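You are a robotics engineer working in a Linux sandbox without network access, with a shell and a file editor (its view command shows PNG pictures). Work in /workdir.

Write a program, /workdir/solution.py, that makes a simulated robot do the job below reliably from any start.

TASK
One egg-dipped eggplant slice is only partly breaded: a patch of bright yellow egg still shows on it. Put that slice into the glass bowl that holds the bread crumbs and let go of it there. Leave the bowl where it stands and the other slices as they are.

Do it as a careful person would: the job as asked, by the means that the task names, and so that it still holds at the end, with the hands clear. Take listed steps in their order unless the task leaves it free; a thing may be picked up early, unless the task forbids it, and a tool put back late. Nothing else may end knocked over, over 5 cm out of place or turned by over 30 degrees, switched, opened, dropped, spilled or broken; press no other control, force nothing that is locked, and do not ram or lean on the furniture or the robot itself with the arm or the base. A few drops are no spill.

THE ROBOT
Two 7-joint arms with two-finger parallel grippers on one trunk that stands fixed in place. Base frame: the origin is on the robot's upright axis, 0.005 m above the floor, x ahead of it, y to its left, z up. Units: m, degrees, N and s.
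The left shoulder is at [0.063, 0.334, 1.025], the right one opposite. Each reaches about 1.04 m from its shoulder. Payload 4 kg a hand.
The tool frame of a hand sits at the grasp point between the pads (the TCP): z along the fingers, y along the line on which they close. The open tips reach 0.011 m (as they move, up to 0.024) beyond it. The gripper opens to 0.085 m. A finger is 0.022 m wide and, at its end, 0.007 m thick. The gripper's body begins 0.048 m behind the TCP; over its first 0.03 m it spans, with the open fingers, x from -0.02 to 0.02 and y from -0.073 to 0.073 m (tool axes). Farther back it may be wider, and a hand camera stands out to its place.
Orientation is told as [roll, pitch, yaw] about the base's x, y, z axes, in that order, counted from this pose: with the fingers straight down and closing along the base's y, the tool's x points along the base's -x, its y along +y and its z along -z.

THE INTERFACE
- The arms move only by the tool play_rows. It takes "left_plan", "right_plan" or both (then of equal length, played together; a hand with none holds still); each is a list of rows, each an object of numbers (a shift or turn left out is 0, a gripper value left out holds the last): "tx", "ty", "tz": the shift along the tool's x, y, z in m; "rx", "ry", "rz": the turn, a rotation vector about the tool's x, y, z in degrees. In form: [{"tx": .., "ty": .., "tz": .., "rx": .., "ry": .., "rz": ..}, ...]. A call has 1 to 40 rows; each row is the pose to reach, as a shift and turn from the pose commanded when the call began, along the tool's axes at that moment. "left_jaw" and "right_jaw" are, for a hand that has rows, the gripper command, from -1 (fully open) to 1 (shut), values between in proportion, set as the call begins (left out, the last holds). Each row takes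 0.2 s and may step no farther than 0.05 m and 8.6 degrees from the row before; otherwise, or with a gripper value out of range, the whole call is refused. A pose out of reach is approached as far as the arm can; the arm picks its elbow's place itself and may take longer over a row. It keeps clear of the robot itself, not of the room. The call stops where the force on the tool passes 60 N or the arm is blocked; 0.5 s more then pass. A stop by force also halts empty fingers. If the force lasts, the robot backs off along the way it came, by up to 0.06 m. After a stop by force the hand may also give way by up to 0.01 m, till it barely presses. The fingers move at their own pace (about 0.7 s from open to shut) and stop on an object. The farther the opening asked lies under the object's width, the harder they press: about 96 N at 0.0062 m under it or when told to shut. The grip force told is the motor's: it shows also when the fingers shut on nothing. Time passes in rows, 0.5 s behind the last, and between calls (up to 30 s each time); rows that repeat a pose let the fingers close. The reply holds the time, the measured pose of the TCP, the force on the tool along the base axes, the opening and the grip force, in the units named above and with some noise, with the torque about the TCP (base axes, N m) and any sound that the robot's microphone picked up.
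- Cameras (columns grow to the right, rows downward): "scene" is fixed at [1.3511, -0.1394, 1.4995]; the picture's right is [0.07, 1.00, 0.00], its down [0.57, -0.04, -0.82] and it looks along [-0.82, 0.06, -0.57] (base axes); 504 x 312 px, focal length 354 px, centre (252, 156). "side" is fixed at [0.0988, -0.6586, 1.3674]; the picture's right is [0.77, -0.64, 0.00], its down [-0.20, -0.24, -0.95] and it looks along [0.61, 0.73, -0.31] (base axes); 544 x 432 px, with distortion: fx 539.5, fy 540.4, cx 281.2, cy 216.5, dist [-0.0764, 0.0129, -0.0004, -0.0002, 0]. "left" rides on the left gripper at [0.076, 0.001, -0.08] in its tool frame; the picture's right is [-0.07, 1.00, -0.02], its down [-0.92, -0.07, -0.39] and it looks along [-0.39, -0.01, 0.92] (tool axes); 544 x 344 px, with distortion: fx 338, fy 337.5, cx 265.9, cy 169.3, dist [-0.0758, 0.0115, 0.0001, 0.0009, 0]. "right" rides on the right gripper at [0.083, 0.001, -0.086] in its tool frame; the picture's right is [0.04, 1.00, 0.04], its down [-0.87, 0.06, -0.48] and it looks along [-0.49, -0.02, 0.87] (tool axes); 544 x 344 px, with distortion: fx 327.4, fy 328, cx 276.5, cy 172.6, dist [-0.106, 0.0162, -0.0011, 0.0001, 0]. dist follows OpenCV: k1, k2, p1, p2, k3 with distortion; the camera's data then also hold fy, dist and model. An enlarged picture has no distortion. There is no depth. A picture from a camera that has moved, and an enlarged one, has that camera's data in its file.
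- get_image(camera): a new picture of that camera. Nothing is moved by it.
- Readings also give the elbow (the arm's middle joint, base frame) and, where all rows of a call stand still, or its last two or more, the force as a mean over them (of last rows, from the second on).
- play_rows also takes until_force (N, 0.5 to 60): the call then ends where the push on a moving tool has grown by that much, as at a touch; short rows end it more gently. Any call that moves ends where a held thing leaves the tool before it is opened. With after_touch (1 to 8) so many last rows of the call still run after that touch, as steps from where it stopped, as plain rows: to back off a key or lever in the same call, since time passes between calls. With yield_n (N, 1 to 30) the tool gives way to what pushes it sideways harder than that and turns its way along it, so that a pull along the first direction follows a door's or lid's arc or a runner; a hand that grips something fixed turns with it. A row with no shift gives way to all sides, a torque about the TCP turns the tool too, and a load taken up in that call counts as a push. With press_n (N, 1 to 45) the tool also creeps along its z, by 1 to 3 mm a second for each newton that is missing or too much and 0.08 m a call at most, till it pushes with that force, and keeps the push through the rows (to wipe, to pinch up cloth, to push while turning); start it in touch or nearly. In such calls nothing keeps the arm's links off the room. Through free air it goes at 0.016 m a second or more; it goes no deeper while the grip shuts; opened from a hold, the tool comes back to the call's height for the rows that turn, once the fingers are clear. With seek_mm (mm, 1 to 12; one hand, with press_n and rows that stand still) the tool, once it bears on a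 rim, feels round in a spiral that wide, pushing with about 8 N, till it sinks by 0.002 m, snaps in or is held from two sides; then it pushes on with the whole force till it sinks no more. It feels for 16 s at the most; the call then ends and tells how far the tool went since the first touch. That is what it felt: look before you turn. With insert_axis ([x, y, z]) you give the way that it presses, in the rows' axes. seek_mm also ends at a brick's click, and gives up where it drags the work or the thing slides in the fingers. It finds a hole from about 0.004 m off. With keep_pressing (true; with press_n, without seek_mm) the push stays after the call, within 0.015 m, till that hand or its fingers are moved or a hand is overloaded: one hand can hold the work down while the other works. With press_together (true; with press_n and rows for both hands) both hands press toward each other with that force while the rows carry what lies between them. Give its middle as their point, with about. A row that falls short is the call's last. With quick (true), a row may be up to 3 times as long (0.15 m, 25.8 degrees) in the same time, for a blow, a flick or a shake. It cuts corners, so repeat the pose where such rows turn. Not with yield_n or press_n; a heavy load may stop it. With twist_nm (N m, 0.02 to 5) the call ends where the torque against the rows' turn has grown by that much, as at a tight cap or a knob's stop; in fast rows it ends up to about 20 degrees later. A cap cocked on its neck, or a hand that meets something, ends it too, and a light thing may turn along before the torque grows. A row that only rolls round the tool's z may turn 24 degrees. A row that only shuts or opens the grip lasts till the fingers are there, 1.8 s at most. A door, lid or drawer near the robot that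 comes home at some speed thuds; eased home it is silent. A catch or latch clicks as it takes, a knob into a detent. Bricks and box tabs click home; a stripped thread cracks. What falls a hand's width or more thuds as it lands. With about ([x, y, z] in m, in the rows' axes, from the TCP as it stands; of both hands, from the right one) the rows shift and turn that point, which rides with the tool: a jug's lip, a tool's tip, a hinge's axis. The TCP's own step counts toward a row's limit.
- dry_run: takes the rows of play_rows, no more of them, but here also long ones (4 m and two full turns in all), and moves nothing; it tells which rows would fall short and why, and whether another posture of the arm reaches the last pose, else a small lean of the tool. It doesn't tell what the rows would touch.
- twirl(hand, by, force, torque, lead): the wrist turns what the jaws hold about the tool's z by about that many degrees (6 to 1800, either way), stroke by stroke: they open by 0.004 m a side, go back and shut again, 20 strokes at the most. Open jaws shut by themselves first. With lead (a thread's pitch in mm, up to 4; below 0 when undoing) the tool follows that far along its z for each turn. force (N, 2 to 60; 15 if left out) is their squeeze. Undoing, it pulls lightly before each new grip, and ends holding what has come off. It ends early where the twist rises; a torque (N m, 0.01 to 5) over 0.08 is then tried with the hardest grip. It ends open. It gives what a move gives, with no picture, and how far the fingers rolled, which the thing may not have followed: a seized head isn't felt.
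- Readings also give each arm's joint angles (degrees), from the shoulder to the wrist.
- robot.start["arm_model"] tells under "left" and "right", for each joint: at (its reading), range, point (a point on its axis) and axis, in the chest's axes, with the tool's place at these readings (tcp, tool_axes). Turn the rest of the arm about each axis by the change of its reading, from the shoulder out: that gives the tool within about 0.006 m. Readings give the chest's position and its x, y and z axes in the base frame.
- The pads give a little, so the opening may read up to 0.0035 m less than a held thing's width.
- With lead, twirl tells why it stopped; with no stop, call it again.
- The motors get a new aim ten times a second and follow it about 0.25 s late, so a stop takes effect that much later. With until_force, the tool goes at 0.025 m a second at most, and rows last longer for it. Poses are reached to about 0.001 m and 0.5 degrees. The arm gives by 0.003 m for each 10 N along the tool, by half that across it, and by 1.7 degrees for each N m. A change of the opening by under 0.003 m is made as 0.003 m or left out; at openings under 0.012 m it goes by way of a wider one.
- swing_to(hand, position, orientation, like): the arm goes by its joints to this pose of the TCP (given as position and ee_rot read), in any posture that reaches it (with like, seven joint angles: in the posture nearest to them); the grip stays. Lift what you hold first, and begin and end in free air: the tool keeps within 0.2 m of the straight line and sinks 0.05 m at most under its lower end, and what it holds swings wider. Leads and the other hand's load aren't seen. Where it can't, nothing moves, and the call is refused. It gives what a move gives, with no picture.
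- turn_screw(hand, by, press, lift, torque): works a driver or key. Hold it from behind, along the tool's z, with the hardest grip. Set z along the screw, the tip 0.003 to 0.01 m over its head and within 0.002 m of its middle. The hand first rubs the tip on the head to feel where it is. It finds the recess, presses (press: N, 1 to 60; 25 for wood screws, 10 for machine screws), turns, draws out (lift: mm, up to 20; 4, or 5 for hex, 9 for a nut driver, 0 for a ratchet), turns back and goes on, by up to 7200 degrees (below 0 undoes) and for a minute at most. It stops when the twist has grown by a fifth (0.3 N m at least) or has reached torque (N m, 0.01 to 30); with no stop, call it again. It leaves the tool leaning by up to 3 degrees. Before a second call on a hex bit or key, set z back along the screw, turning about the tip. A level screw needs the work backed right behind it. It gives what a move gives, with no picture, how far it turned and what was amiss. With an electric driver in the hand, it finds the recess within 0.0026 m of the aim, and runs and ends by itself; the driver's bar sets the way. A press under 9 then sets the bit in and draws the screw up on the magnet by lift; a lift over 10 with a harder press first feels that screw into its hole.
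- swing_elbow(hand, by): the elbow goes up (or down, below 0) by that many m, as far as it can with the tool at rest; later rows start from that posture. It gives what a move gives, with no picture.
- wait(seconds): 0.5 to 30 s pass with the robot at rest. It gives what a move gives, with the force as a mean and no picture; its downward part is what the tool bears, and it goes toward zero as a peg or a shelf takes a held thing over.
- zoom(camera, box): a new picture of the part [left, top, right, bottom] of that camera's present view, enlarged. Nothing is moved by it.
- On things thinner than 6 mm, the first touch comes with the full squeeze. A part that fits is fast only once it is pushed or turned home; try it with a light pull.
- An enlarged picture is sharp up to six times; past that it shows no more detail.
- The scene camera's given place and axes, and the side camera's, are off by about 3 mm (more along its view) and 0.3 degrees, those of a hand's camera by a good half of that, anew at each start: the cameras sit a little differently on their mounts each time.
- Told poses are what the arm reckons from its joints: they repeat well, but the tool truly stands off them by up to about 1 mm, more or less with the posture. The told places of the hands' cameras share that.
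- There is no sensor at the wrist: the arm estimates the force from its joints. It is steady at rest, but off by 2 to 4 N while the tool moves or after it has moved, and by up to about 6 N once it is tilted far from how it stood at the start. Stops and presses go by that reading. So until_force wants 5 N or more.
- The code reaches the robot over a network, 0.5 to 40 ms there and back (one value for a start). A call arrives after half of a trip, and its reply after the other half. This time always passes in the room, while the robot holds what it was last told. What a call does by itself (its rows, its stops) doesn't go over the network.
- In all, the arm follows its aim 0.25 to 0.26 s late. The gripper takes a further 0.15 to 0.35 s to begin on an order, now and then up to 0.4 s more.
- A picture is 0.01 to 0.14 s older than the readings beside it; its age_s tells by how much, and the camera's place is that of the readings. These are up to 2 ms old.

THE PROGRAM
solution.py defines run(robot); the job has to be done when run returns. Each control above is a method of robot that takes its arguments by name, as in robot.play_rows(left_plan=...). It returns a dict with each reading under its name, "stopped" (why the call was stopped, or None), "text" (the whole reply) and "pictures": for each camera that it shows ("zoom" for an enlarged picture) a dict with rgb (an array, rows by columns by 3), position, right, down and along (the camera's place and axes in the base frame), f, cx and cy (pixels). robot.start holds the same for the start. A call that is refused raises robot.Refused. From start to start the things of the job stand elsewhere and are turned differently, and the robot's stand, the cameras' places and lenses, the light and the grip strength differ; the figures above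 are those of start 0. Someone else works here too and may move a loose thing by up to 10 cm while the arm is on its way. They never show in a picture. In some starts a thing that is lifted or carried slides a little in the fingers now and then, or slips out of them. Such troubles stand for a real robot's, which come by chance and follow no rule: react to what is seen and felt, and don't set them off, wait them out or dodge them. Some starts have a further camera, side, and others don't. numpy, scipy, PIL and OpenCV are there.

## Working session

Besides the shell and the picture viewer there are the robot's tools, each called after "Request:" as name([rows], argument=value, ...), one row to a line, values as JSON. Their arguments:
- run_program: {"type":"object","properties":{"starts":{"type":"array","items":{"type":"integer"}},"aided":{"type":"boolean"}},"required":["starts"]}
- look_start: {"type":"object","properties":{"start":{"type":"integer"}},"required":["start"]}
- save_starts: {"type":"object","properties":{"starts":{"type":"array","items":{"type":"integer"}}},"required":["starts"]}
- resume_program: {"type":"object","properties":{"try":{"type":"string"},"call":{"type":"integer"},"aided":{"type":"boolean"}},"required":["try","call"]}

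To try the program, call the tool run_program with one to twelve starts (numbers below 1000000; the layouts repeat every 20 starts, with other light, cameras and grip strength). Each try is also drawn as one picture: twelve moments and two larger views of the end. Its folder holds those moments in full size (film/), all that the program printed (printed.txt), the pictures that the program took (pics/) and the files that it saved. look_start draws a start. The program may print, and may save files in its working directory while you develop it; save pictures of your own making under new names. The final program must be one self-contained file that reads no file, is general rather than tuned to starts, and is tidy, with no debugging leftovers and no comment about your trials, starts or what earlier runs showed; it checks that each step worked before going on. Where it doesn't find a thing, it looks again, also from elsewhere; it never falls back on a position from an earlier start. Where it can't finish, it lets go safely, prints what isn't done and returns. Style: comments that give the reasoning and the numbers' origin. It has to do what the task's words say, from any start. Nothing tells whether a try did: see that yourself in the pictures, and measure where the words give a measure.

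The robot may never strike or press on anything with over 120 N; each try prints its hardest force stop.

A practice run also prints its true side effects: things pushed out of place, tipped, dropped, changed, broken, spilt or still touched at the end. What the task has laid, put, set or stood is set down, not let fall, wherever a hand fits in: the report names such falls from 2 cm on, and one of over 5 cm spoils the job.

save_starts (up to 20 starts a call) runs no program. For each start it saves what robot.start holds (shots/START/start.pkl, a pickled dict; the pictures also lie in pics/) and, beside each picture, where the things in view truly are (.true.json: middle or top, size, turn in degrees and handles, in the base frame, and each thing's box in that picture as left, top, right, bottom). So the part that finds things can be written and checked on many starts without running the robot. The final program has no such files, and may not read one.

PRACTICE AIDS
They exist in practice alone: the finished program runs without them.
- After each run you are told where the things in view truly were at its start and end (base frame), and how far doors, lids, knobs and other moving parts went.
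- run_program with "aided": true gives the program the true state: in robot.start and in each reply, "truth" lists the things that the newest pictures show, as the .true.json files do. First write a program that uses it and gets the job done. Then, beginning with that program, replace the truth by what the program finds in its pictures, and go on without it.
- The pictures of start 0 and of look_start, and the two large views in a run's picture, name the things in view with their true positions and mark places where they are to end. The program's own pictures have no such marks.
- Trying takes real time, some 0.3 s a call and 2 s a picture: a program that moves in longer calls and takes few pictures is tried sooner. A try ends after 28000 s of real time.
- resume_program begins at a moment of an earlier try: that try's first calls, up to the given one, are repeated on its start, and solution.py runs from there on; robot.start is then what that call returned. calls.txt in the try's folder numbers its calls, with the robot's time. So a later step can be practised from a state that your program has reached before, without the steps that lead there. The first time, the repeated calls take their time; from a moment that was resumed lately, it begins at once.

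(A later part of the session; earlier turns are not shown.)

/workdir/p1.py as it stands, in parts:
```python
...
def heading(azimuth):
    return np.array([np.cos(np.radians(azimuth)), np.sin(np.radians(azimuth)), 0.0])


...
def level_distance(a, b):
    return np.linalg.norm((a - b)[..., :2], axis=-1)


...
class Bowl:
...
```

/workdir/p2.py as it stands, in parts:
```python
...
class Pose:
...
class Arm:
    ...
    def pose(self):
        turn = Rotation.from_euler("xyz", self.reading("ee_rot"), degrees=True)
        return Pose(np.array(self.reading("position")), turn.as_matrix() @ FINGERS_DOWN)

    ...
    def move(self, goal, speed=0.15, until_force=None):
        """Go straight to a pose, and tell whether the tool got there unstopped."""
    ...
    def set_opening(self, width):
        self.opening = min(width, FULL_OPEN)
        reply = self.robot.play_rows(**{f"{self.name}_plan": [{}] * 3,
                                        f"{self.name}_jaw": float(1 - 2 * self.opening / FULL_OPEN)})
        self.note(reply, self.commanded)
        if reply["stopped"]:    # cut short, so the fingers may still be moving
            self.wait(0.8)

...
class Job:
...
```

Request:
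run_program(starts=[55,115,102,104,105,106,107,108,109,110,135,134])

```text
start 55: the program ran to its end; ended at 83 s after 41 calls; force stops 0; side effects: none; picture: runs/018_start55/film.png
truly, at the start (base frame, m): egg-dipped eggplant slice middle [0.83, -0.038, 0.933], turned 61.0 degrees; crumb bowl top [0.771, -0.301, 0.912], turned 91.0 degrees
truly, at the end (base frame, m): egg-dipped eggplant slice middle [0.788, -0.299, 0.933], turned 86.0 degrees; crumb bowl top [0.772, -0.301, 0.912], turned 91.0 degrees; glass crumb bowl middle [0.772, -0.301, 0.942], turned 91.0 degrees; pepper mill middle [0.953, -0.428, 0.997], turned 53.0 degrees; raw eggplant slice middle [0.941, -0.055, 0.932], turned -1.0 degrees; raw eggplant slice middle [0.804, -0.517, 0.943], turned 94.0 degrees; raw eggplant slice middle [0.808, -0.515, 0.931], turned 44.0 degrees; raw eggplant slice middle [0.807, -0.516, 0.919], turned -6.0 degrees; glass egg bowl middle [0.986, -0.218, 0.942], turned -6.0 degrees; white slice plate middle [0.806, -0.516, 0.917], turned -6.0 degrees; brown jar cap middle [1.075, -0.14, 1.034], turned -2.0 degrees; wooden cutting board middle [1.0, 0.007, 0.917], turned -9.0 degrees; breaded eggplant slice middle [0.832, 0.235, 0.918], turned -5.0 degrees; garlic powder jar middle [1.075, -0.14, 0.974], turned -2.0 degrees
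truly, parts that move: far cart drawer slides from 0 (shut) to 280 (open) mm: 52.1 at the start, 52.1 to 52.1 on the way, 52.1 at the end; egg carton lid turns from 0 (shut) to 150 (open) degrees: -0 at the start, -0 to -0 on the way, -0 at the end
Done: the partly breaded slice lies in the bowl of crumbs.
cpu 4

start 115: the program ran to its end; ended at 70 s after 32 calls; force stops 0; side effects: none; picture: runs/018_start115/film.png
truly, at the start (base frame, m): egg-dipped eggplant slice middle [0.83, -0.038, 0.933], turned 61.0 degrees; crumb bowl top [0.771, -0.301, 0.912], turned 91.0 degrees
truly, at the end (base frame, m): egg-dipped eggplant slice middle [0.781, -0.298, 0.933], turned 86.0 degrees; crumb bowl top [0.771, -0.301, 0.912], turned 91.0 degrees; breaded eggplant slice middle [0.832, 0.235, 0.918], turned -5.0 degrees; glass crumb bowl middle [0.771, -0.301, 0.942], turned 91.0 degrees; breaded eggplant slice middle [0.914, 0.222, 0.917], turned -6.0 degrees; raw eggplant slice middle [0.941, -0.055, 0.932], turned -1.0 degrees; breaded eggplant slice middle [0.856, 0.335, 0.917], turned -5.0 degrees; wooden cutting board middle [1.0, 0.007, 0.917], turned -9.0 degrees; brown jar cap middle [1.075, -0.14, 1.034], turned -2.0 degrees; glass egg bowl middle [0.986, -0.218, 0.942], turned -6.0 degrees; breaded eggplant slice middle [0.995, 0.211, 0.917], turned -5.0 degrees; foil-lined baking pan middle [0.97, 0.275, 0.921], turned -7.0 degrees; breaded eggplant slice middle [0.945, 0.325, 0.917], turned -5.0 degrees; garlic powder jar middle [1.075, -0.14, 0.974], turned -2.0 degrees
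truly, parts that move: far cart drawer slides from 0 (shut) to 280 (open) mm: 52.1 at the start, 52.1 to 52.1 on the way, 52.1 at the end; egg carton lid turns from 0 (shut) to 150 (open) degrees: -0 at the start, -0 to -0 on the way, -0 at the end
Done: the partly breaded slice lies in the bowl of crumbs.
cpu 2

start 102: the program ran to its end; ended at 72 s after 32 calls; force stops 0; side effects: none; picture: runs/018_start102/film.png
truly, at the start (base frame, m): egg-dipped eggplant slice middle [0.871, -0.059, 0.916], turned 62.0 degrees; crumb bowl top [0.84, -0.227, 0.895], turned -1.0 degrees
truly, at the end (base frame, m): egg-dipped eggplant slice middle [0.854, -0.221, 0.916], turned 90.0 degrees; crumb bowl top [0.841, -0.227, 0.895], turned -1.0 degrees; glass crumb bowl middle [0.841, -0.227, 0.925], turned -1.0 degrees; raw eggplant slice middle [0.982, -0.073, 0.915], turned 0.0 degrees; breaded eggplant slice middle [0.887, 0.295, 0.901], turned -13.0 degrees; breaded eggplant slice middle [0.966, 0.273, 0.9], turned -13.0 degrees; glass egg bowl middle [1.036, -0.227, 0.925], turned -7.0 degrees; wooden cutting board middle [1.04, -0.01, 0.9], turned -8.0 degrees
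truly, parts that move: far cart drawer slides from 0 (shut) to 280 (open) mm: 0 at the start, 0 to 0 on the way, 0 at the end; foil seal turns from 0 (shut) to 150 (open) degrees: 12 at the start, 12 to 12 on the way, 12 at the end
Done: the partly breaded slice lies in the bowl of crumbs.
cpu 2

start 104: the program ran to its end; ended at 75 s after 33 calls; force stops 0; side effects: none; picture: runs/018_start104/film.png
truly, at the start (base frame, m): egg-dipped eggplant slice middle [0.896, 0.06, 0.929], turned 66.0 degrees; crumb bowl top [0.859, -0.16, 0.909], turned -178.0 degrees
truly, at the end (base frame, m): egg-dipped eggplant slice middle [0.872, -0.156, 0.93], turned 87.0 degrees; crumb bowl top [0.859, -0.16, 0.909], turned -178.0 degrees; glass crumb bowl middle [0.859, -0.16, 0.939], turned -178.0 degrees; raw eggplant slice middle [1.008, 0.054, 0.928], turned 4.0 degrees; breaded eggplant slice middle [0.884, 0.347, 0.914], turned -4.0 degrees; raw eggplant slice middle [0.888, -0.405, 0.94], turned 96.0 degrees; wooden cutting board middle [1.062, 0.121, 0.913], turned -4.0 degrees; glass egg bowl middle [1.059, -0.1, 0.939], turned -4.0 degrees; raw eggplant slice middle [0.892, -0.403, 0.928], turned 46.0 degrees; breaded eggplant slice middle [0.97, 0.337, 0.913], turned -4.0 degrees
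truly, parts that move: far cart drawer slides from 0 (shut) to 280 (open) mm: 0 at the start, 0 to 0 on the way, 0 at the end; egg carton lid turns from 0 (shut) to 150 (open) degrees: -0 at the start, -0 to -0 on the way, -0 at the end
Done: the partly breaded slice lies in the bowl of crumbs.
cpu 2

start 105: the program ran to its end; ended at 72 s after 32 calls; force stops 0; side effects: none; picture: runs/018_start105/film.png
truly, at the start (base frame, m): egg-dipped eggplant slice middle [0.841, 0.116, 0.925], turned 75.0 degrees; crumb bowl top [0.83, -0.062, 0.904], turned 178.0 degrees
truly, at the end (base frame, m): egg-dipped eggplant slice middle [0.844, -0.066, 0.926], turned 63.0 degrees; crumb bowl top [0.83, -0.062, 0.904], turned 178.0 degrees; glass crumb bowl middle [0.83, -0.062, 0.935], turned 178.0 degrees; raw eggplant slice middle [0.953, 0.126, 0.924], turned 13.0 degrees; wooden cutting board middle [0.995, 0.2, 0.909], turned 5.0 degrees; raw eggplant slice middle [0.907, -0.341, 0.936], turned 105.0 degrees; raw eggplant slice middle [0.91, -0.338, 0.924], turned 55.0 degrees; raw eggplant slice middle [0.909, -0.34, 0.912], turned 5.0 degrees; brown jar cap middle [1.106, 0.078, 1.027], turned 9.0 degrees; white slice plate middle [0.909, -0.34, 0.909], turned 5.0 degrees; glass egg bowl middle [1.032, -0.014, 0.935], turned 5.0 degrees; breaded eggplant slice middle [0.805, 0.415, 0.91], turned 3.0 degrees
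truly, parts that move: far cart drawer slides from 0 (shut) to 280 (open) mm: 0 at the start, 0 to 0 on the way, 0 at the end; foil seal turns from 0 (shut) to 150 (open) degrees: 12 at the start, 12 to 12 on the way, 12 at the end
Done: the partly breaded slice lies in the bowl of crumbs.
cpu 1

start 106: the program ran to its end; ended at 74 s after 32 calls; force stops 0; side effects: none; picture: runs/018_start106/film.png
truly, at the start (base frame, m): egg-dipped eggplant slice middle [0.861, 0.066, 0.923], turned 70.0 degrees; crumb bowl top [0.842, -0.135, 0.903], turned -93.0 degrees
truly, at the end (base frame, m): egg-dipped eggplant slice middle [0.861, -0.132, 0.924], turned 95.0 degrees; crumb bowl top [0.845, -0.134, 0.903], turned -94.0 degrees; glass crumb bowl middle [0.845, -0.134, 0.933], turned -94.0 degrees; raw eggplant slice middle [0.973, 0.068, 0.922], turned 8.0 degrees; breaded eggplant slice middle [0.834, 0.351, 0.908], turned 1.0 degrees; wooden cutting board middle [1.022, 0.138, 0.908], turned 0.0 degrees; breaded eggplant slice middle [0.918, 0.347, 0.907], turned 0.0 degrees; glass egg bowl middle [1.035, -0.083, 0.933], turned 0.0 degrees; raw eggplant slice middle [0.885, -0.399, 0.934], turned 100.0 degrees; brown jar cap middle [1.116, 0.003, 1.025], turned 4.0 degrees
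truly, parts that move: far cart drawer slides from 0 (shut) to 280 (open) mm: 0 at the start, 0 to 0 on the way, 0 at the end; foil seal turns from 0 (shut) to 150 (open) degrees: 12 at the start, 12 to 12 on the way, 12 at the end
Done: the partly breaded slice lies in the bowl of crumbs.
cpu 2

start 107: the program ran to its end; ended at 74 s after 34 calls; force stops 0; side effects: none; picture: runs/018_start107/film.png
truly, at the start (base frame, m): egg-dipped eggplant slice middle [0.888, 0.204, 0.926], turned 76.0 degrees; crumb bowl top [0.89, 0.05, 0.906], turned -174.0 degrees
truly, at the end (base frame, m): egg-dipped eggplant slice middle [0.904, 0.047, 0.927], turned 80.0 degrees; crumb bowl top [0.89, 0.05, 0.906], turned -174.0 degrees; glass crumb bowl middle [0.89, 0.05, 0.936], turned -174.0 degrees; raw eggplant slice middle [0.958, -0.256, 0.937], turned 106.0 degrees; raw eggplant slice middle [0.962, -0.253, 0.925], turned 56.0 degrees; can of tomatoes middle [1.027, -0.074, 0.956], turned -32.0 degrees; raw eggplant slice middle [0.961, -0.255, 0.913], turned 6.0 degrees; white slice plate middle [0.96, -0.255, 0.911], turned 6.0 degrees; raw eggplant slice middle [0.999, 0.217, 0.925], turned 14.0 degrees
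truly, parts that move: far cart drawer slides from 0 (shut) to 280 (open) mm: 0 at the start, 0 to 0 on the way, 0 at the end; foil seal turns from 0 (shut) to 150 (open) degrees: 12 at the start, 12 to 12 on the way, 12 at the end
Done: the partly breaded slice lies in the bowl of crumbs.
cpu 1

start 108: the program ran to its end; ended at 72 s after 32 calls; force stops 0; side effects: none; picture: runs/018_start108/film.png
truly, at the start (base frame, m): egg-dipped eggplant slice middle [0.829, 0.142, 0.929], turned 76.0 degrees; crumb bowl top [0.807, -0.02, 0.909], turned -85.0 degrees
truly, at the end (base frame, m): egg-dipped eggplant slice middle [0.821, -0.026, 0.93], turned 68.0 degrees; crumb bowl top [0.807, -0.02, 0.909], turned -85.0 degrees; glass crumb bowl middle [0.807, -0.02, 0.939], turned -85.0 degrees; raw eggplant slice middle [0.94, 0.155, 0.928], turned 14.0 degrees; pepper mill middle [1.002, -0.164, 0.994], turned 175.0 degrees; raw eggplant slice middle [0.901, -0.319, 0.94], turned 106.0 degrees; raw eggplant slice middle [0.904, -0.315, 0.928], turned 56.0 degrees; raw eggplant slice middle [0.903, -0.317, 0.916], turned 6.0 degrees; white slice plate middle [0.903, -0.318, 0.914], turned 6.0 degrees; wooden cutting board middle [0.982, 0.23, 0.913], turned 6.0 degrees; brown jar cap middle [1.089, 0.105, 1.031], turned 10.0 degrees; glass egg bowl middle [1.017, 0.012, 0.939], turned 6.0 degrees; breaded eggplant slice middle [0.782, 0.428, 0.914], turned 17.0 degrees
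truly, parts that move: far cart drawer slides from 0 (shut) to 280 (open) mm: 0 at the start, 0 to 0 on the way, 0 at the end
Done: the partly breaded slice lies in the bowl of crumbs.
cpu 1

start 109: the program ran to its end; ended at 73 s after 32 calls; force stops 0; side effects: none; picture: runs/018_start109/film.png
truly, at the start (base frame, m): egg-dipped eggplant slice middle [0.843, 0.053, 0.933], turned 66.0 degrees; crumb bowl top [0.808, -0.097, 0.913], turned -91.0 degrees
truly, at the end (base frame, m): egg-dipped eggplant slice middle [0.819, -0.103, 0.934], turned 69.0 degrees; crumb bowl top [0.808, -0.097, 0.913], turned -91.0 degrees; glass crumb bowl middle [0.808, -0.097, 0.943], turned -91.0 degrees; raw eggplant slice middle [0.955, 0.045, 0.932], turned 4.0 degrees; can of tomatoes middle [0.939, -0.265, 0.963], turned -92.0 degrees; breaded eggplant slice middle [0.839, 0.344, 0.918], turned -4.0 degrees; wooden cutting board middle [1.009, 0.111, 0.918], turned -4.0 degrees; glass egg bowl middle [1.012, -0.105, 0.943], turned -4.0 degrees; breaded eggplant slice middle [0.924, 0.334, 0.917], turned -4.0 degrees; raw eggplant slice middle [0.839, -0.41, 0.944], turned 96.0 degrees; raw eggplant slice middle [0.843, -0.407, 0.932], turned 46.0 degrees; raw eggplant slice middle [0.842, -0.409, 0.92], turned -4.0 degrees; white slice plate middle [0.841, -0.409, 0.918], turned -4.0 degrees
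truly, parts that move: far cart drawer slides from 0 (shut) to 280 (open) mm: 0 at the start, 0 to 0 on the way, 0 at the end; egg carton lid turns from 0 (shut) to 150 (open) degrees: -0 at the start, -0 to -0 on the way, -0 at the end
Done: the partly breaded slice lies in the bowl of crumbs.
cpu 2

start 110: the program ran to its end; ended at 71 s after 32 calls; force stops 0; side effects: none; picture: runs/018_start110/film.png
truly, at the start (base frame, m): egg-dipped eggplant slice middle [0.837, -0.005, 0.922], turned 61.0 degrees; crumb bowl top [0.804, -0.187, 0.901], turned 3.0 degrees; glass crumb bowl middle [0.804, -0.187, 0.932], turned 3.0 degrees
truly, at the end (base frame, m): egg-dipped eggplant slice middle [0.815, -0.184, 0.922], turned 94.0 degrees; crumb bowl top [0.804, -0.187, 0.901], turned 3.0 degrees; glass crumb bowl middle [0.804, -0.187, 0.932], turned 3.0 degrees; breaded eggplant slice middle [0.838, 0.276, 0.907], turned -5.0 degrees; raw eggplant slice middle [0.948, -0.021, 0.921], turned -1.0 degrees; breaded eggplant slice middle [0.924, 0.265, 0.906], turned -5.0 degrees; wooden cutting board middle [1.007, 0.041, 0.906], turned -9.0 degrees; glass egg bowl middle [1.005, -0.179, 0.932], turned -5.0 degrees; breaded eggplant slice middle [0.86, 0.367, 0.906], turned -5.0 degrees; brown jar cap middle [1.093, -0.1, 1.024], turned -1.0 degrees; breaded eggplant slice middle [1.009, 0.255, 0.907], turned -5.0 degrees; foil-lined baking pan middle [0.981, 0.313, 0.911], turned -6.0 degrees
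truly, parts that move: far cart drawer slides from 0 (shut) to 280 (open) mm: 0 at the start, 0 to 0 on the way, 0 at the end; foil seal turns from 0 (shut) to 150 (open) degrees: 12 at the start, 12 to 12 on the way, 12 at the end
Done: the partly breaded slice lies in the bowl of crumbs.
cpu 1

start 135: the program ran to its end; ended at 73 s after 32 calls; force stops 0; side effects: none; picture: runs/018_start135/film.png
truly, at the start (base frame, m): egg-dipped eggplant slice middle [0.83, -0.038, 0.933], turned 61.0 degrees; crumb bowl top [0.771, -0.301, 0.912], turned 91.0 degrees
truly, at the end (base frame, m): egg-dipped eggplant slice middle [0.784, -0.3, 0.933], turned 87.0 degrees; crumb bowl top [0.771, -0.301, 0.912], turned 91.0 degrees; glass crumb bowl middle [0.771, -0.301, 0.942], turned 91.0 degrees; breaded eggplant slice middle [0.832, 0.235, 0.918], turned -5.0 degrees; raw eggplant slice middle [0.941, -0.055, 0.932], turned -1.0 degrees; breaded eggplant slice middle [0.914, 0.222, 0.917], turned -6.0 degrees; breaded eggplant slice middle [0.856, 0.335, 0.917], turned -5.0 degrees; brown jar cap middle [1.075, -0.14, 1.034], turned -2.0 degrees; glass egg bowl middle [0.986, -0.218, 0.942], turned -6.0 degrees; wooden cutting board middle [1.0, 0.007, 0.917], turned -9.0 degrees; breaded eggplant slice middle [0.995, 0.211, 0.917], turned -5.0 degrees; foil-lined baking pan middle [0.97, 0.275, 0.921], turned -7.0 degrees; breaded eggplant slice middle [0.945, 0.325, 0.917], turned -5.0 degrees; garlic powder jar middle [1.075, -0.14, 0.974], turned -2.0 degrees
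truly, parts that move: far cart drawer slides from 0 (shut) to 280 (open) mm: 52.1 at the start, 52.1 to 52.1 on the way, 52.1 at the end; egg carton lid turns from 0 (shut) to 150 (open) degrees: -0 at the start, -0 to -0 on the way, -0 at the end
Done: the partly breaded slice lies in the bowl of crumbs.
cpu 2

start 134: the program ran to its end; ended at 76 s after 34 calls; force stops 0; side effects: none; picture: runs/018_start134/film.png
truly, at the start (base frame, m): egg-dipped eggplant slice middle [0.855, 0.011, 0.928], turned 62.0 degrees; crumb bowl top [0.802, -0.221, 0.908], turned 88.0 degrees
truly, at the end (base frame, m): egg-dipped eggplant slice middle [0.82, -0.216, 0.929], turned 91.0 degrees; crumb bowl top [0.803, -0.22, 0.908], turned 88.0 degrees; glass crumb bowl middle [0.803, -0.22, 0.938], turned 88.0 degrees; breaded eggplant slice middle [0.862, 0.291, 0.913], turned -6.0 degrees; raw eggplant slice middle [0.967, -0.003, 0.927], turned 0.0 degrees; glass egg bowl middle [1.02, -0.163, 0.938], turned -6.0 degrees; pepper mill middle [1.008, -0.314, 0.993], turned 114.0 degrees; brown jar cap middle [1.109, -0.086, 1.03], turned -2.0 degrees; breaded eggplant slice middle [0.947, 0.278, 0.912], turned -6.0 degrees; wooden cutting board middle [1.024, 0.06, 0.913], turned -8.0 degrees
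truly, parts that move: far cart drawer slides from 0 (shut) to 280 (open) mm: 0 at the start, 0 to 0 on the way, 0 at the end; egg carton lid turns from 0 (shut) to 150 (open) degrees: -0 at the start, -0 to -0 on the way, -0 at the end
Done: the partly breaded slice lies in the bowl of crumbs.
cpu 2
```

View /workdir/runs/018_start106/film.png

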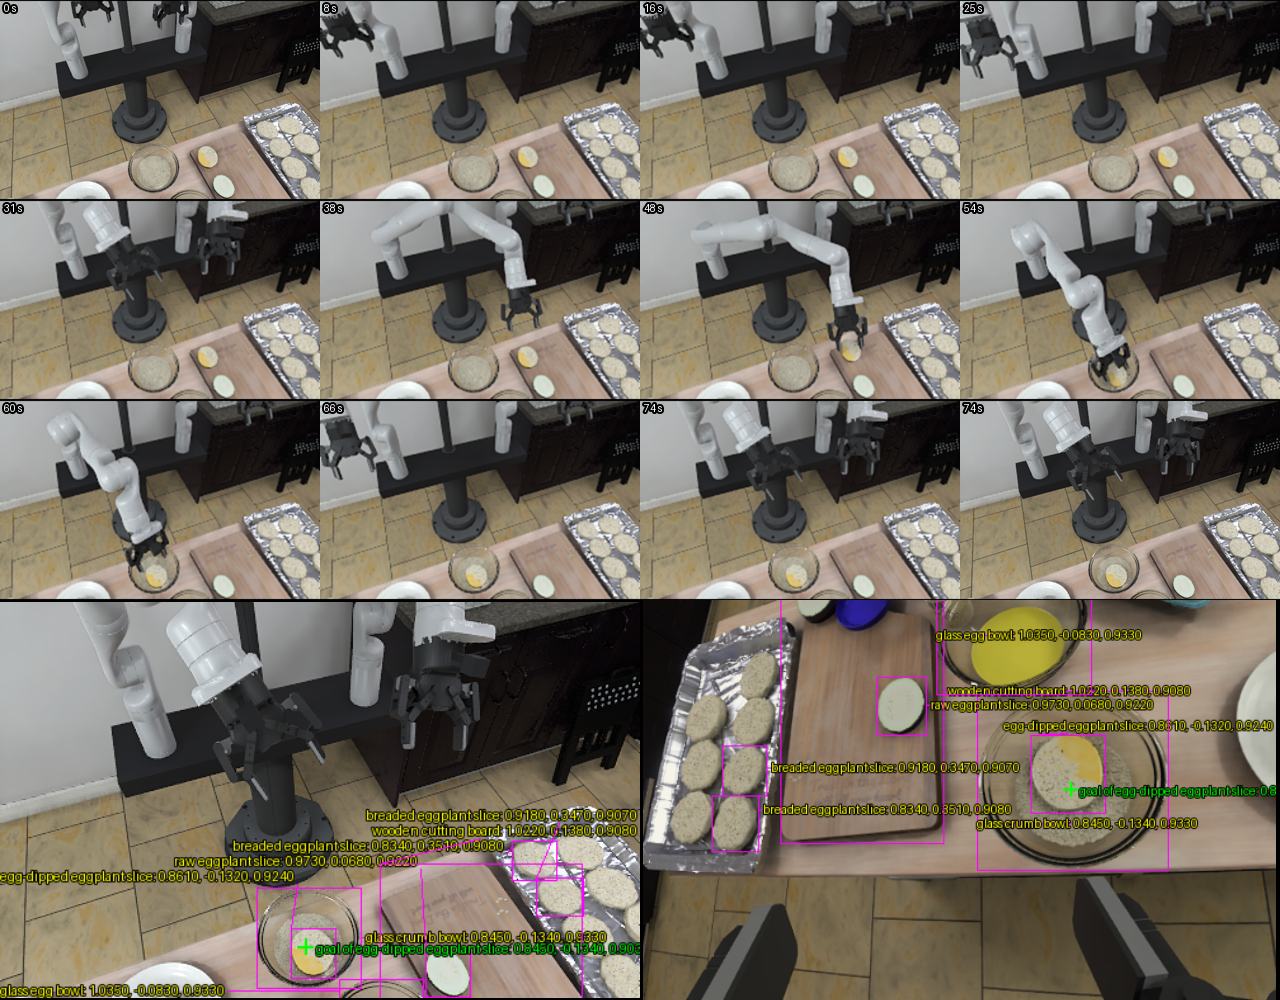

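```bash
cd /workdir && cut -c1-200 runs/018_start106/trace.txt; ls runs/018_start106/pics runs/018_start106/film
```

```text
1 t=3.7 turn_cameras_up/move left p=[0.4431, 0.3944, 1.225] e=[-0.1, 0.0, 0.0] F=[-0.5, -1.2, 0.1] w=0.0851 g=0.1 
2 t=7.5 turn_cameras_up/move right p=[0.4424, -0.3953, 1.2247] e=[0.1, 0.2, 0.4] F=[-0.2, 1.3, -0.7] w=0.0851 g=0.1 
3 t=16.0 turn_cameras_up/swing left p=[0.5426, 0.3942, 1.2247] e=[-0.1, 44.7, 180.0] F=[-0.9, -0.2, 0.4] w=0.0851 g=0.1 
4 t=24.5 turn_cameras_up/swing right p=[0.5426, -0.3948, 1.225] e=[0.0, 45.3, -179.9] F=[1.6, 0.6, -1.9] w=0.0851 g=0.1 
5 t=27.6 survey/move left p=[0.7263, 0.119, 1.2182] e=[23.0, 41.8, -169.1] F=[-1.0, 1.9, 2.1] w=0.0851 g=0.0 
6 t=30.7 survey/move right p=[0.7188, -0.1076, 1.225] e=[-25.2, 38.3, 169.9] F=[0.0, -1.2, -1.7] w=0.0851 g=0.1 
7 survey/look get_image left
8 survey/look get_image right
9 t=35.0 pick_up/move left p=[0.5427, 0.3944, 1.2253] e=[-0.2, 44.9, 179.7] F=[1.7, 1.0, -1.4] w=0.0851 g=0.0 
10 t=37.8 pick_up/line_up/move right p=[0.7826, 0.0769, 1.0078] e=[0.1, 51.1, 171.2] F=[0.8, -0.2, 0.5] w=0.0851 g=0.1 
11 pick_up/line_up/look get_image right
12 t=39.8 pick_up/straddle/move right p=[0.8521, 0.068, 0.9555] e=[0.0, 51.9, 170.8] F=[0.3, 1.4, -0.1] w=0.0851 g=0.1 
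13 pick_up/straddle/look get_image right
14 t=42.9 pick_up/straddle/move right p=[0.8523, 0.0674, 0.9314] e=[0.3, 52.4, 171.0] F=[0.6, -0.6, 1.8] w=0.0851 g=1.0 stopped in row 13 (right hand): the force on the tool changed by as much as was 
15 t=43.8 pick_up/straddle/move right p=[0.8525, 0.0674, 0.9368] e=[-0.4, 51.7, 170.9] F=[0.2, 0.5, -0.3] w=0.0851 g=0.1 
16 t=45.5 pick_up/grip/set_opening right p=[0.8525, 0.0678, 0.9378] e=[-0.4, 51.7, 170.9] F=[1.4, 1.2, 1.8] w=0.066 g=4.2 
17 t=46.5 pick_up/grip/wait right p=[0.8525, 0.0678, 0.9378] e=[-0.4, 51.7, 170.9] F=[1.4, 1.3, 2.0] w=0.066 g=4.7 
18 t=48.4 pick_up/carry_to/move right p=[0.8527, 0.0674, 1.0013] e=[-0.4, 51.6, 170.9] F=[-0.9, 0.6, -1.1] w=0.066 g=3.3 
19 t=50.9 set_down/centre_over_bowl/carry_to/move right p=[0.8487, -0.1339, 1.0014] e=[-0.3, 51.7, -165.6] F=[1.3, -0.5, -0.5] w=0.066 g=4.0 
20 set_down/centre_over_bowl/look get_image right
21 t=53.8 set_down/carry_to/move right p=[0.8564, -0.1308, 0.955] e=[-0.2, 27.7, -165.4] F=[-0.3, -0.4, 1.3] w=0.066 g=4.7 
22 t=55.9 set_down/move right p=[0.8569, -0.1316, 0.9415] e=[-0.2, 28.0, -165.5] F=[-0.6, 0.6, 4.9] w=0.066 g=4.9 
23 t=58.0 set_down/set_opening right p=[0.8569, -0.1319, 0.9413] e=[-0.2, 28.0, -165.6] F=[1.5, -0.1, 0.0] w=0.0795 g=0.1 
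24 t=60.1 withdraw/move right p=[0.8396, -0.1355, 1.007] e=[-0.5, 27.7, -165.7] F=[1.6, 0.1, -2.9] w=0.0795 g=0.1 
25 t=61.8 withdraw/move right p=[0.7622, -0.1567, 1.1071] e=[-0.5, 27.6, -165.7] F=[1.0, 0.2, -1.2] w=0.0795 g=0.1 
26 t=63.3 withdraw/set_opening right p=[0.7626, -0.1568, 1.107] e=[-0.5, 27.6, -165.7] F=[1.2, 0.2, -1.4] w=0.0851 g=0.0 
27 t=66.4 withdraw/move right p=[0.5465, -0.3972, 1.2248] e=[-0.1, 44.4, -179.8] F=[1.0, 0.7, -0.5] w=0.0851 g=0.0 
28 t=67.8 withdraw/swing right p=[0.5431, -0.3946, 1.2248] e=[0.2, 44.9, 180.0] F=[1.2, 0.8, -0.7] w=0.0851 g=0.0 
29 t=70.9 survey/move left p=[0.7258, 0.1178, 1.2173] e=[23.3, 41.6, -169.1] F=[0.2, 1.4, 0.9] w=0.0851 g=0.1 
30 t=74.0 survey/move right p=[0.7191, -0.1077, 1.2248] e=[-25.6, 38.4, 169.8] F=[0.4, 0.3, -1.4] w=0.0851 g=0.1 
31 survey/look get_image left
32 survey/look get_image right
runs/018_start106/film:
00_0s.png
01_8s.png
02_16s.png
03_25s.png
04_31s.png
05_38s.png
06_48s.png
07_54s.png
08_60s.png
09_66s.png
10_74s.png
11_74s.png

runs/018_start106/pics:
000_left.json
000_left.png
000_right.json
000_right.png
000_scene.json
000_scene.png
000_side.json
000_side.png
011_left.json
011_left.png
012_right.json
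012_right.png
016_right.json
016_right.png
018_right.json
018_right.png
027_right.json
027_right.png
042_left.json
042_left.png
043_right.json
043_right.png
```

```bash
cd /workdir && for d in runs/018_* runs/017_*; do echo "$d lineup=$(grep -c 'line_up/look' $d/trace.txt) bowl=$(grep -c 'centre_over_bowl/look' $d/trace.txt) surv=$(grep -c 'survey/look' $d/trace.txt) left=$(grep -c 'left the' $d/trace.txt) waits=$(grep -c '/wait' $d/trace.txt)"; done; sed -n 9,26p runs/018_start107/trace.txt | cut -c1-220;  sed -n 9,26p runs/018_start134/trace.txt | cut -c1-220
```

```text
runs/018_start102 lineup=1 bowl=1 surv=4 left=0 waits=1
runs/018_start104 lineup=1 bowl=1 surv=4 left=1 waits=2
runs/018_start105 lineup=1 bowl=1 surv=4 left=0 waits=1
runs/018_start106 lineup=1 bowl=1 surv=4 left=0 waits=1
runs/018_start107 lineup=1 bowl=1 surv=4 left=1 waits=3
runs/018_start108 lineup=1 bowl=1 surv=4 left=0 waits=1
runs/018_start109 lineup=1 bowl=1 surv=4 left=0 waits=1
runs/018_start110 lineup=1 bowl=1 surv=4 left=1 waits=1
runs/018_start115 lineup=1 bowl=1 surv=4 left=0 waits=1
runs/018_start134 lineup=1 bowl=2 surv=4 left=1 waits=1
runs/018_start135 lineup=1 bowl=1 surv=4 left=1 waits=1
runs/018_start55 lineup=1 bowl=1 surv=8 left=0 waits=1
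runs/017_start51 lineup=1 bowl=1 surv=4 left=0 waits=1
runs/017_start52 lineup=1 bowl=1 surv=4 left=0 waits=1
runs/017_start53 lineup=1 bowl=1 surv=4 left=0 waits=1
runs/017_start54 lineup=1 bowl=1 surv=4 left=0 waits=1
runs/017_start55 lineup=7 bowl=0 surv=18 left=0 waits=0
runs/017_start56 lineup=1 bowl=1 surv=4 left=1 waits=2
runs/017_start57 lineup=1 bowl=1 surv=4 left=0 waits=1
runs/017_start58 lineup=1 bowl=1 surv=4 left=0 waits=1
runs/017_start59 lineup=1 bowl=1 surv=4 left=0 waits=1
runs/017_start60 lineup=1 bowl=1 surv=4 left=0 waits=1
runs/017_start61 lineup=1 bowl=1 surv=4 left=0 waits=1
runs/017_start63 lineup=1 bowl=1 surv=4 left=1 waits=1
9 t=35.0 pick_up/move right p=[0.5427, -0.3949, 1.2254] e=[-0.2, 44.8, 179.7] F=[0.0, -1.2, -1.6] w=0.0851 g=0.0 
10 t=37.5 pick_up/line_up/move left p=[0.8168, 0.2279, 1.0065] e=[0.1, 42.0, 165.1] F=[0.0, -0.7, 2.0] w=0.0851 g=0.0 
11 pick_up/line_up/look get_image left
12 t=39.5 pick_up/straddle/move left p=[0.8872, 0.2076, 0.9547] e=[0.1, 42.1, 162.3] F=[0.2, -0.1, 0.7] w=0.0851 g=0.1 
13 pick_up/straddle/look get_image left
14 t=42.4 pick_up/straddle/move left p=[0.8868, 0.2082, 0.9354] e=[0.0, 42.5, 162.3] F=[0.3, 0.3, 1.8] w=0.0851 g=0.1 stopped in row 12 (left hand): the force on the tool changed by as much as was asked; the 
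15 t=43.5 pick_up/straddle/move left p=[0.8852, 0.2091, 0.9417] e=[0.1, 41.6, 161.8] F=[1.6, 0.4, 0.4] w=0.0851 g=0.0 
16 t=45.5 pick_up/grip/set_opening left p=[0.885, 0.2095, 0.9403] e=[0.0, 41.6, 161.8] F=[0.8, -0.4, 0.0] w=0.0669 g=1.6 stopped in row 3 (left hand): the held thing left the tool; the commanded pose is now the 
17 t=46.8 pick_up/grip/set_opening/wait right p=[0.543, -0.3946, 1.2253] e=[-0.2, 44.8, 179.7] F=[-0.4, -1.3, -1.5] w=0.0851 g=0.0 
18 t=47.8 pick_up/grip/wait right p=[0.543, -0.3946, 1.2253] e=[-0.2, 44.8, 179.7] F=[-0.3, -1.2, -1.4] w=0.0851 g=0.0 
19 t=49.7 pick_up/carry_to/move left p=[0.8846, 0.2098, 1.0096] e=[0.0, 42.1, 161.8] F=[-0.7, -0.2, 1.0] w=0.0669 g=0.8 
20 t=51.9 set_down/centre_over_bowl/carry_to/move left p=[0.9009, 0.0483, 1.0095] e=[0.2, 42.0, 161.4] F=[0.0, -0.3, -0.2] w=0.0669 g=0.4 
21 t=52.9 set_down/centre_over_bowl/carry_to/holding/wait right p=[0.543, -0.3947, 1.2253] e=[-0.2, 44.8, 179.7] F=[-0.5, -1.1, -1.5] w=0.0851 g=0.1 
22 set_down/centre_over_bowl/look get_image left
23 t=55.4 set_down/carry_to/move left p=[0.9024, 0.0482, 0.9687] e=[0.0, 36.9, 161.3] F=[0.3, -0.3, 1.4] w=0.0669 g=0.9 
24 t=57.5 set_down/move left p=[0.9028, 0.048, 0.9507] e=[0.0, 36.9, 161.3] F=[-0.2, -0.5, 0.8] w=0.0669 g=1.3 
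25 t=59.0 set_down/set_opening left p=[0.9028, 0.048, 0.9508] e=[0.0, 36.9, 161.3] F=[0.0, -0.3, 1.2] w=0.0788 g=0.0 
26 t=61.1 withdraw/move left p=[0.8851, 0.0536, 1.0209] e=[0.0, 36.9, 161.3] F=[-0.3, -0.6, 0.6] w=0.0788 g=0.2 
9 t=35.4 pick_up/move left p=[0.5431, 0.3941, 1.2252] e=[0.4, 44.9, -179.6] F=[3.8, 0.1, 0.0] w=0.0851 g=0.1 
10 t=37.9 pick_up/line_up/move right p=[0.7831, 0.031, 1.0229] e=[-0.3, 48.1, 164.8] F=[-2.7, -1.0, -2.1] w=0.0851 g=0.1 
11 pick_up/line_up/look get_image right
12 t=40.0 pick_up/straddle/move right p=[0.8498, 0.0168, 0.9717] e=[0.0, 51.9, 162.2] F=[-2.8, -1.5, -1.0] w=0.0851 g=0.1 
13 pick_up/straddle/look get_image right
14 t=43.6 pick_up/straddle/move right p=[0.8498, 0.017, 0.9387] e=[0.0, 51.8, 162.2] F=[-1.6, -1.2, 0.6] w=0.0851 g=0.7 stopped in row 15 (right hand): the force on the tool changed by as much as was asked; the
15 t=44.7 pick_up/straddle/move right p=[0.8532, 0.0147, 0.9443] e=[0.3, 52.2, 161.9] F=[-1.3, 0.4, -0.9] w=0.0851 g=0.1 
16 t=46.8 pick_up/grip/set_opening right p=[0.8532, 0.0151, 0.9454] e=[0.2, 52.3, 161.8] F=[-1.7, 0.3, 1.0] w=0.0644 g=2.0 
17 t=47.8 pick_up/grip/wait right p=[0.8532, 0.0151, 0.945] e=[0.2, 52.3, 161.8] F=[-1.6, 0.5, 1.1] w=0.0649 g=1.8 
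18 t=49.7 pick_up/carry_to/move right p=[0.853, 0.0155, 1.006] e=[0.2, 52.2, 161.9] F=[-2.0, -0.7, -2.1] w=0.0644 g=1.8 
19 t=52.4 set_down/centre_over_bowl/carry_to/move right p=[0.804, -0.2175, 1.0066] e=[0.2, 52.5, -170.9] F=[-0.6, -0.1, -3.3] w=0.0644 g=1.0 
20 set_down/centre_over_bowl/look get_image right
21 t=53.4 set_down/centre_over_bowl/carry_to/move right p=[0.8145, -0.217, 1.0056] e=[0.1, 52.4, -170.9] F=[-1.3, -0.5, -1.0] w=0.0644 g=1.6 
22 set_down/centre_over_bowl/look get_image right
23 t=56.2 set_down/carry_to/move right p=[0.8226, -0.2159, 0.9599] e=[0.1, 28.3, -171.3] F=[-0.6, -1.6, -1.8] w=0.0644 g=1.0 
24 t=58.0 set_down/move right p=[0.8229, -0.2157, 0.9426] e=[0.1, 28.4, -171.3] F=[0.4, -0.9, 2.2] w=0.0644 g=1.4 stopped in row 8 (right hand): the held thing left the tool; the commanded pose is now the
25 t=59.5 set_down/set_opening right p=[0.8229, -0.2157, 0.9426] e=[0.1, 28.4, -171.3] F=[0.3, -0.9, 0.7] w=0.0796 g=0.1 
26 t=61.6 withdraw/move right p=[0.8051, -0.2179, 1.0124] e=[0.1, 28.3, -171.3] F=[-0.6, 0.3, -2.3] w=0.0796 g=0.0 
```

```bash
cd /workdir && cat > fault.py <<'EOF'


# ---- development fault injection (not part of the final file)
_run2 = run


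def run(robot):
    import zlib
    rng = np.random.default_rng(zlib.crc32(np.asarray(robot.start["pictures"]["scene"]["rgb"])[::40, ::40].tobytes()))
    kind = rng.choice(KINDS)
    a, r = rng.uniform(0, 360), rng.uniform(0.04, 0.1)
    off = r * heading(a)
    u = rng.uniform(0.15, 0.9)
    print("FAULT", kind, off.round(3), round(u, 2))
    state = {"survey": 0, "carry": 0}
    survey, carry_to = Job.survey, Job.carry_to

    def survey2(self):
        disc = survey(self)
        state["survey"] += 1
        if disc is not None:
            print(" survey", disc.middle.round(3), "normal", disc.axes[:, 2].round(2), "bowl", self.bowl.middle.round(3))
        if state["survey"] == 1:
            if kind == "slice":
                if level_distance(disc.middle + off, self.bowl.middle) < 0.15: off[:] = -off
                disc = replace(disc, middle=disc.middle + off)
            if kind == "bowl":
                if level_distance(disc.middle, self.bowl.middle + off) < 0.15: off[:] = -off
                if off[0] > 0.03: off[0] = -off[0]
                self.bowl = Bowl(self.bowl.middle + off)
        return disc

    def carry2(self, pose, speed, until_force=None):
        state["carry"] += 1
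        if (kind, state["carry"]) in (("lift", 1), ("carry", 2)):
            arm = self.arm
            s = arm.commanded
            turn = Rotation.from_matrix(s.axes.T @ pose.axes).as_rotvec()
            arm.move(Pose(s.place + u * (pose.place - s.place), s.axes @ Rotation.from_rotvec(u * turn).as_matrix()), speed)
            w = arm.opening
            arm.set_opening(0.08); arm.set_opening(w)
        return carry_to(self, pose, speed, until_force)
    Job.survey, Job.carry_to = survey2, carry2
    try:
        _run2(robot)
    finally:
        Job.survey, Job.carry_to = survey, carry_to
EOF
cat > mkf.sh <<'EOF'
cd /workdir && cat p1.py p2.py > main.py && (cat main.py dbg.py fault.py; echo "KINDS = '$1'.split()") > solution.py && python3 -c "import solution"
EOF
sh mkf.sh "slice bowl"
```

```text
(no output)
```

Request:
run_program(starts=[0,1,2,3,4,5,6,7], aided=true)

```text
start 0: the program ran to its end; ended at 72 s after 34 calls; force stops 0; side effects: none; picture: runs/019_start0/film.png
truly, at the start (base frame, m): egg-dipped eggplant slice middle [0.89, -0.026, 0.921], turned 62.0 degrees; crumb bowl top [0.835, -0.204, 0.9], turned 2.0 degrees
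truly, at the end (base frame, m): egg-dipped eggplant slice middle [0.849, -0.199, 0.921], turned 90.0 degrees; crumb bowl top [0.835, -0.204, 0.9], turned 2.0 degrees; glass crumb bowl middle [0.835, -0.204, 0.93], turned 2.0 degrees; breaded eggplant slice middle [0.902, 0.261, 0.906], turned -2.0 degrees; raw eggplant slice middle [1.001, -0.041, 0.92], turned 0.0 degrees; breaded eggplant slice middle [0.982, 0.244, 0.905], turned -8.0 degrees; glass egg bowl middle [1.04, -0.202, 0.93], turned -7.0 degrees; breaded eggplant slice middle [0.916, 0.351, 0.905], turned -8.0 degrees; brown jar cap middle [1.131, -0.127, 1.022], turned -3.0 degrees
truly, parts that move: far cart drawer slides from 0 (shut) to 280 (open) mm: 0 at the start, 0 to 0 on the way, 0 at the end; foil seal turns from 0 (shut) to 150 (open) degrees: 12 at the start, 12 to 12 on the way, 12 at the end
FAULT slice [-0.035  0.024  0.   ] 0.67
 survey [ 0.887 -0.026  0.929] normal [0. 0. 1.] bowl [ 0.833 -0.201  0.92 ]
Done: the partly breaded slice lies in the bowl of crumbs.
cpu 2

start 1: the program ran to its end; ended at 74 s after 35 calls; force stops 0; side effects: none; picture: runs/019_start1/film.png
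truly, at the start (base frame, m): egg-dipped eggplant slice middle [0.856, -0.056, 0.931], turned 62.0 degrees; crumb bowl top [0.814, -0.23, 0.911], turned 176.0 degrees
truly, at the end (base frame, m): egg-dipped eggplant slice middle [0.828, -0.224, 0.932], turned 91.0 degrees; crumb bowl top [0.814, -0.23, 0.911], turned 176.0 degrees; glass crumb bowl middle [0.814, -0.23, 0.941], turned 176.0 degrees; breaded eggplant slice middle [0.906, 0.238, 0.916], turned -6.0 degrees; raw eggplant slice middle [0.968, -0.071, 0.93], turned 0.0 degrees; breaded eggplant slice middle [0.987, 0.224, 0.915], turned -7.0 degrees; breaded eggplant slice middle [0.931, 0.33, 0.915], turned -7.0 degrees; glass egg bowl middle [1.027, -0.224, 0.941], turned -5.0 degrees; wooden cutting board middle [1.026, -0.009, 0.916], turned -8.0 degrees; pepper mill middle [0.953, -0.405, 0.996], turned 67.0 degrees; brown jar cap middle [1.116, -0.146, 1.033], turned -1.0 degrees
truly, parts that move: far cart drawer slides from 0 (shut) to 280 (open) mm: 0 at the start, 0 to 0 on the way, 0 at the end
FAULT slice [ 0.027 -0.071  0.   ] 0.72
 survey [ 0.854 -0.055  0.943] normal [0. 0. 1.] bowl [ 0.811 -0.225  0.934]
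Done: the partly breaded slice lies in the bowl of crumbs.
cpu 2

start 2: the program ran to its end; ended at 72 s after 34 calls; force stops 0; side effects: none; picture: runs/019_start2/film.png
truly, at the start (base frame, m): egg-dipped eggplant slice middle [0.871, -0.059, 0.916], turned 62.0 degrees; crumb bowl top [0.84, -0.227, 0.895], turned -1.0 degrees
truly, at the end (base frame, m): egg-dipped eggplant slice middle [0.854, -0.226, 0.916], turned 87.0 degrees; crumb bowl top [0.84, -0.227, 0.895], turned -1.0 degrees; glass crumb bowl middle [0.84, -0.227, 0.925], turned -1.0 degrees; raw eggplant slice middle [0.982, -0.073, 0.915], turned 0.0 degrees; breaded eggplant slice middle [0.887, 0.295, 0.901], turned -13.0 degrees; breaded eggplant slice middle [0.966, 0.273, 0.9], turned -13.0 degrees; glass egg bowl middle [1.036, -0.227, 0.925], turned -7.0 degrees; wooden cutting board middle [1.04, -0.01, 0.9], turned -8.0 degrees
truly, parts that move: far cart drawer slides from 0 (shut) to 280 (open) mm: 0 at the start, 0 to 0 on the way, 0 at the end; foil seal turns from 0 (shut) to 150 (open) degrees: 12 at the start, 12 to 12 on the way, 12 at the end
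FAULT slice [-0.051 -0.019  0.   ] 0.51
 survey [ 0.871 -0.061  0.921] normal [0. 0. 1.] bowl [ 0.837 -0.229  0.911]
Done: the partly breaded slice lies in the bowl of crumbs.
cpu 2

start 3: the program ran to its end; ended at 74 s after 34 calls; force stops 0; side effects: none; picture: runs/019_start3/film.png
truly, at the start (base frame, m): egg-dipped eggplant slice middle [0.894, -0.028, 0.932], turned 66.0 degrees; crumb bowl top [0.856, -0.195, 0.911], turned 172.0 degrees
truly, at the end (base frame, m): egg-dipped eggplant slice middle [0.866, -0.195, 0.932], turned 91.0 degrees; crumb bowl top [0.856, -0.195, 0.911], turned 172.0 degrees; glass crumb bowl middle [0.856, -0.195, 0.941], turned 172.0 degrees; breaded eggplant slice middle [0.906, 0.271, 0.917], turned 0.0 degrees; raw eggplant slice middle [1.006, -0.035, 0.931], turned 4.0 degrees; breaded eggplant slice middle [0.986, 0.255, 0.916], turned -6.0 degrees; pepper mill middle [0.982, -0.355, 0.996], turned 135.0 degrees; breaded eggplant slice middle [0.923, 0.359, 0.916], turned -6.0 degrees; wooden cutting board middle [1.06, 0.032, 0.916], turned -4.0 degrees; glass egg bowl middle [1.055, -0.19, 0.941], turned -6.0 degrees
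truly, parts that move: far cart drawer slides from 0 (shut) to 280 (open) mm: 0 at the start, 0 to 0 on the way, 0 at the end; foil seal turns from 0 (shut) to 150 (open) degrees: 12 at the start, 12 to 12 on the way, 12 at the end
FAULT bowl [-0.081 -0.052  0.   ] 0.18
 survey [ 0.896 -0.028  0.938] normal [0. 0. 1.] bowl [ 0.858 -0.193  0.927]
Done: the partly breaded slice lies in the bowl of crumbs.
cpu 2

start 4: the program ran to its end; ended at 76 s after 34 calls; force stops 0; side effects: none; picture: runs/019_start4/film.png
truly, at the start (base frame, m): egg-dipped eggplant slice middle [0.896, 0.06, 0.929], turned 66.0 degrees; crumb bowl top [0.859, -0.16, 0.909], turned -178.0 degrees
truly, at the end (base frame, m): egg-dipped eggplant slice middle [0.877, -0.157, 0.93], turned 88.0 degrees; crumb bowl top [0.86, -0.16, 0.909], turned -178.0 degrees; glass crumb bowl middle [0.86, -0.16, 0.939], turned -178.0 degrees; raw eggplant slice middle [1.008, 0.054, 0.928], turned 4.0 degrees; breaded eggplant slice middle [0.884, 0.347, 0.914], turned -4.0 degrees; raw eggplant slice middle [0.888, -0.405, 0.94], turned 96.0 degrees; glass egg bowl middle [1.059, -0.1, 0.939], turned -4.0 degrees; raw eggplant slice middle [0.892, -0.403, 0.928], turned 46.0 degrees; raw eggplant slice middle [0.89, -0.405, 0.916], turned -4.0 degrees
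truly, parts that move: far cart drawer slides from 0 (shut) to 280 (open) mm: 0 at the start, 0 to 0 on the way, 0 at the end; foil seal turns from 0 (shut) to 150 (open) degrees: 12 at the start, 12 to 12 on the way, 12 at the end; egg carton lid turns from 0 (shut) to 150 (open) degrees: -0 at the start, -0 to -0 on the way, -0 at the end
FAULT bowl [0.026 0.043 0.   ] 0.41
 survey [0.898 0.061 0.934] normal [0. 0. 1.] bowl [ 0.861 -0.16   0.92 ]
Done: the partly breaded slice lies in the bowl of crumbs.
cpu 2

start 5: the program ran to its end; ended at 77 s after 36 calls; force stops 0; side effects: none; picture: runs/019_start5/film.png
truly, at the start (base frame, m): egg-dipped eggplant slice middle [0.841, 0.116, 0.925], turned 75.0 degrees; crumb bowl top [0.83, -0.062, 0.904], turned 178.0 degrees
truly, at the end (base frame, m): egg-dipped eggplant slice middle [0.845, -0.059, 0.926], turned 99.0 degrees; crumb bowl top [0.831, -0.062, 0.904], turned 178.0 degrees; glass crumb bowl middle [0.831, -0.062, 0.935], turned 178.0 degrees; raw eggplant slice middle [0.953, 0.126, 0.924], turned 13.0 degrees; raw eggplant slice middle [0.907, -0.341, 0.936], turned 105.0 degrees; wooden cutting board middle [0.995, 0.2, 0.909], turned 5.0 degrees; raw eggplant slice middle [0.91, -0.338, 0.924], turned 55.0 degrees; raw eggplant slice middle [0.909, -0.34, 0.912], turned 5.0 degrees; brown jar cap middle [1.106, 0.078, 1.027], turned 9.0 degrees; white slice plate middle [0.909, -0.34, 0.909], turned 5.0 degrees; glass egg bowl middle [1.032, -0.014, 0.935], turned 5.0 degrees; breaded eggplant slice middle [0.805, 0.415, 0.91], turned 3.0 degrees
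truly, parts that move: far cart drawer slides from 0 (shut) to 280 (open) mm: 0 at the start, 0 to 0 on the way, 0 at the end
FAULT bowl [ 0.005 -0.04   0.   ] 0.7
 survey [0.841 0.113 0.932] normal [0. 0. 1.] bowl [ 0.83  -0.063  0.922]
Done: the partly breaded slice lies in the bowl of crumbs.
cpu 2

start 6: the program ran to its end; ended at 76 s after 34 calls; force stops 0; side effects: none; picture: runs/019_start6/film.png
truly, at the start (base frame, m): egg-dipped eggplant slice middle [0.861, 0.066, 0.923], turned 70.0 degrees; crumb bowl top [0.842, -0.135, 0.903], turned -93.0 degrees
truly, at the end (base frame, m): egg-dipped eggplant slice middle [0.862, -0.13, 0.924], turned 94.0 degrees; crumb bowl top [0.844, -0.135, 0.903], turned -93.0 degrees; glass crumb bowl middle [0.844, -0.135, 0.933], turned -93.0 degrees; raw eggplant slice middle [0.973, 0.067, 0.922], turned 8.0 degrees; breaded eggplant slice middle [0.835, 0.351, 0.908], turned 1.0 degrees; wooden cutting board middle [1.022, 0.138, 0.908], turned 0.0 degrees; glass egg bowl middle [1.035, -0.083, 0.933], turned 0.0 degrees; raw eggplant slice middle [0.885, -0.4, 0.934], turned 100.0 degrees; breaded eggplant slice middle [0.918, 0.347, 0.907], turned 0.0 degrees; raw eggplant slice middle [0.889, -0.397, 0.922], turned 50.0 degrees; brown jar cap middle [1.116, 0.003, 1.025], turned 4.0 degrees; raw eggplant slice middle [0.887, -0.399, 0.91], turned 0.0 degrees; white slice plate middle [0.887, -0.399, 0.908], turned 0.0 degrees
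truly, parts that move: far cart drawer slides from 0 (shut) to 280 (open) mm: 0 at the start, 0 to 0 on the way, 0 at the end; egg carton lid turns from 0 (shut) to 150 (open) degrees: -0 at the start, -0 to -0 on the way, -0 at the end
FAULT bowl [-0.049 -0.024  0.   ] 0.87
 survey [0.863 0.065 0.93 ] normal [0. 0. 1.] bowl [ 0.845 -0.136  0.914]
Done: the partly breaded slice lies in the bowl of crumbs.
cpu 2

start 7: the program ran to its end; ended at 74 s after 34 calls; force stops 0; side effects: none; picture: runs/019_start7/film.png
truly, at the start (base frame, m): egg-dipped eggplant slice middle [0.887, 0.205, 0.926], turned 76.0 degrees; crumb bowl top [0.89, 0.051, 0.906], turned -174.0 degrees
truly, at the end (base frame, m): egg-dipped eggplant slice middle [0.903, 0.047, 0.927], turned 78.0 degrees; crumb bowl top [0.89, 0.051, 0.906], turned -174.0 degrees; glass crumb bowl middle [0.89, 0.051, 0.936], turned -174.0 degrees; raw eggplant slice middle [0.959, -0.256, 0.937], turned 106.0 degrees; raw eggplant slice middle [0.962, -0.252, 0.925], turned 56.0 degrees; can of tomatoes middle [1.027, -0.074, 0.956], turned -32.0 degrees; raw eggplant slice middle [0.961, -0.254, 0.913], turned 6.0 degrees; raw eggplant slice middle [0.999, 0.218, 0.925], turned 14.0 degrees; white slice plate middle [0.96, -0.255, 0.911], turned 6.0 degrees; glass egg bowl middle [1.076, 0.074, 0.936], turned 6.0 degrees
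truly, parts that move: far cart drawer slides from 0 (shut) to 280 (open) mm: 0 at the start, 0 to 0 on the way, 0 at the end; foil seal turns from 0 (shut) to 150 (open) degrees: 12 at the start, 12 to 12 on the way, 12 at the end
FAULT slice [ 0.048 -0.003  0.   ] 0.52
 survey [0.887 0.205 0.934] normal [0. 0. 1.] bowl [0.891 0.051 0.924]
Done: the partly breaded slice lies in the bowl of crumbs.
cpu 2
```

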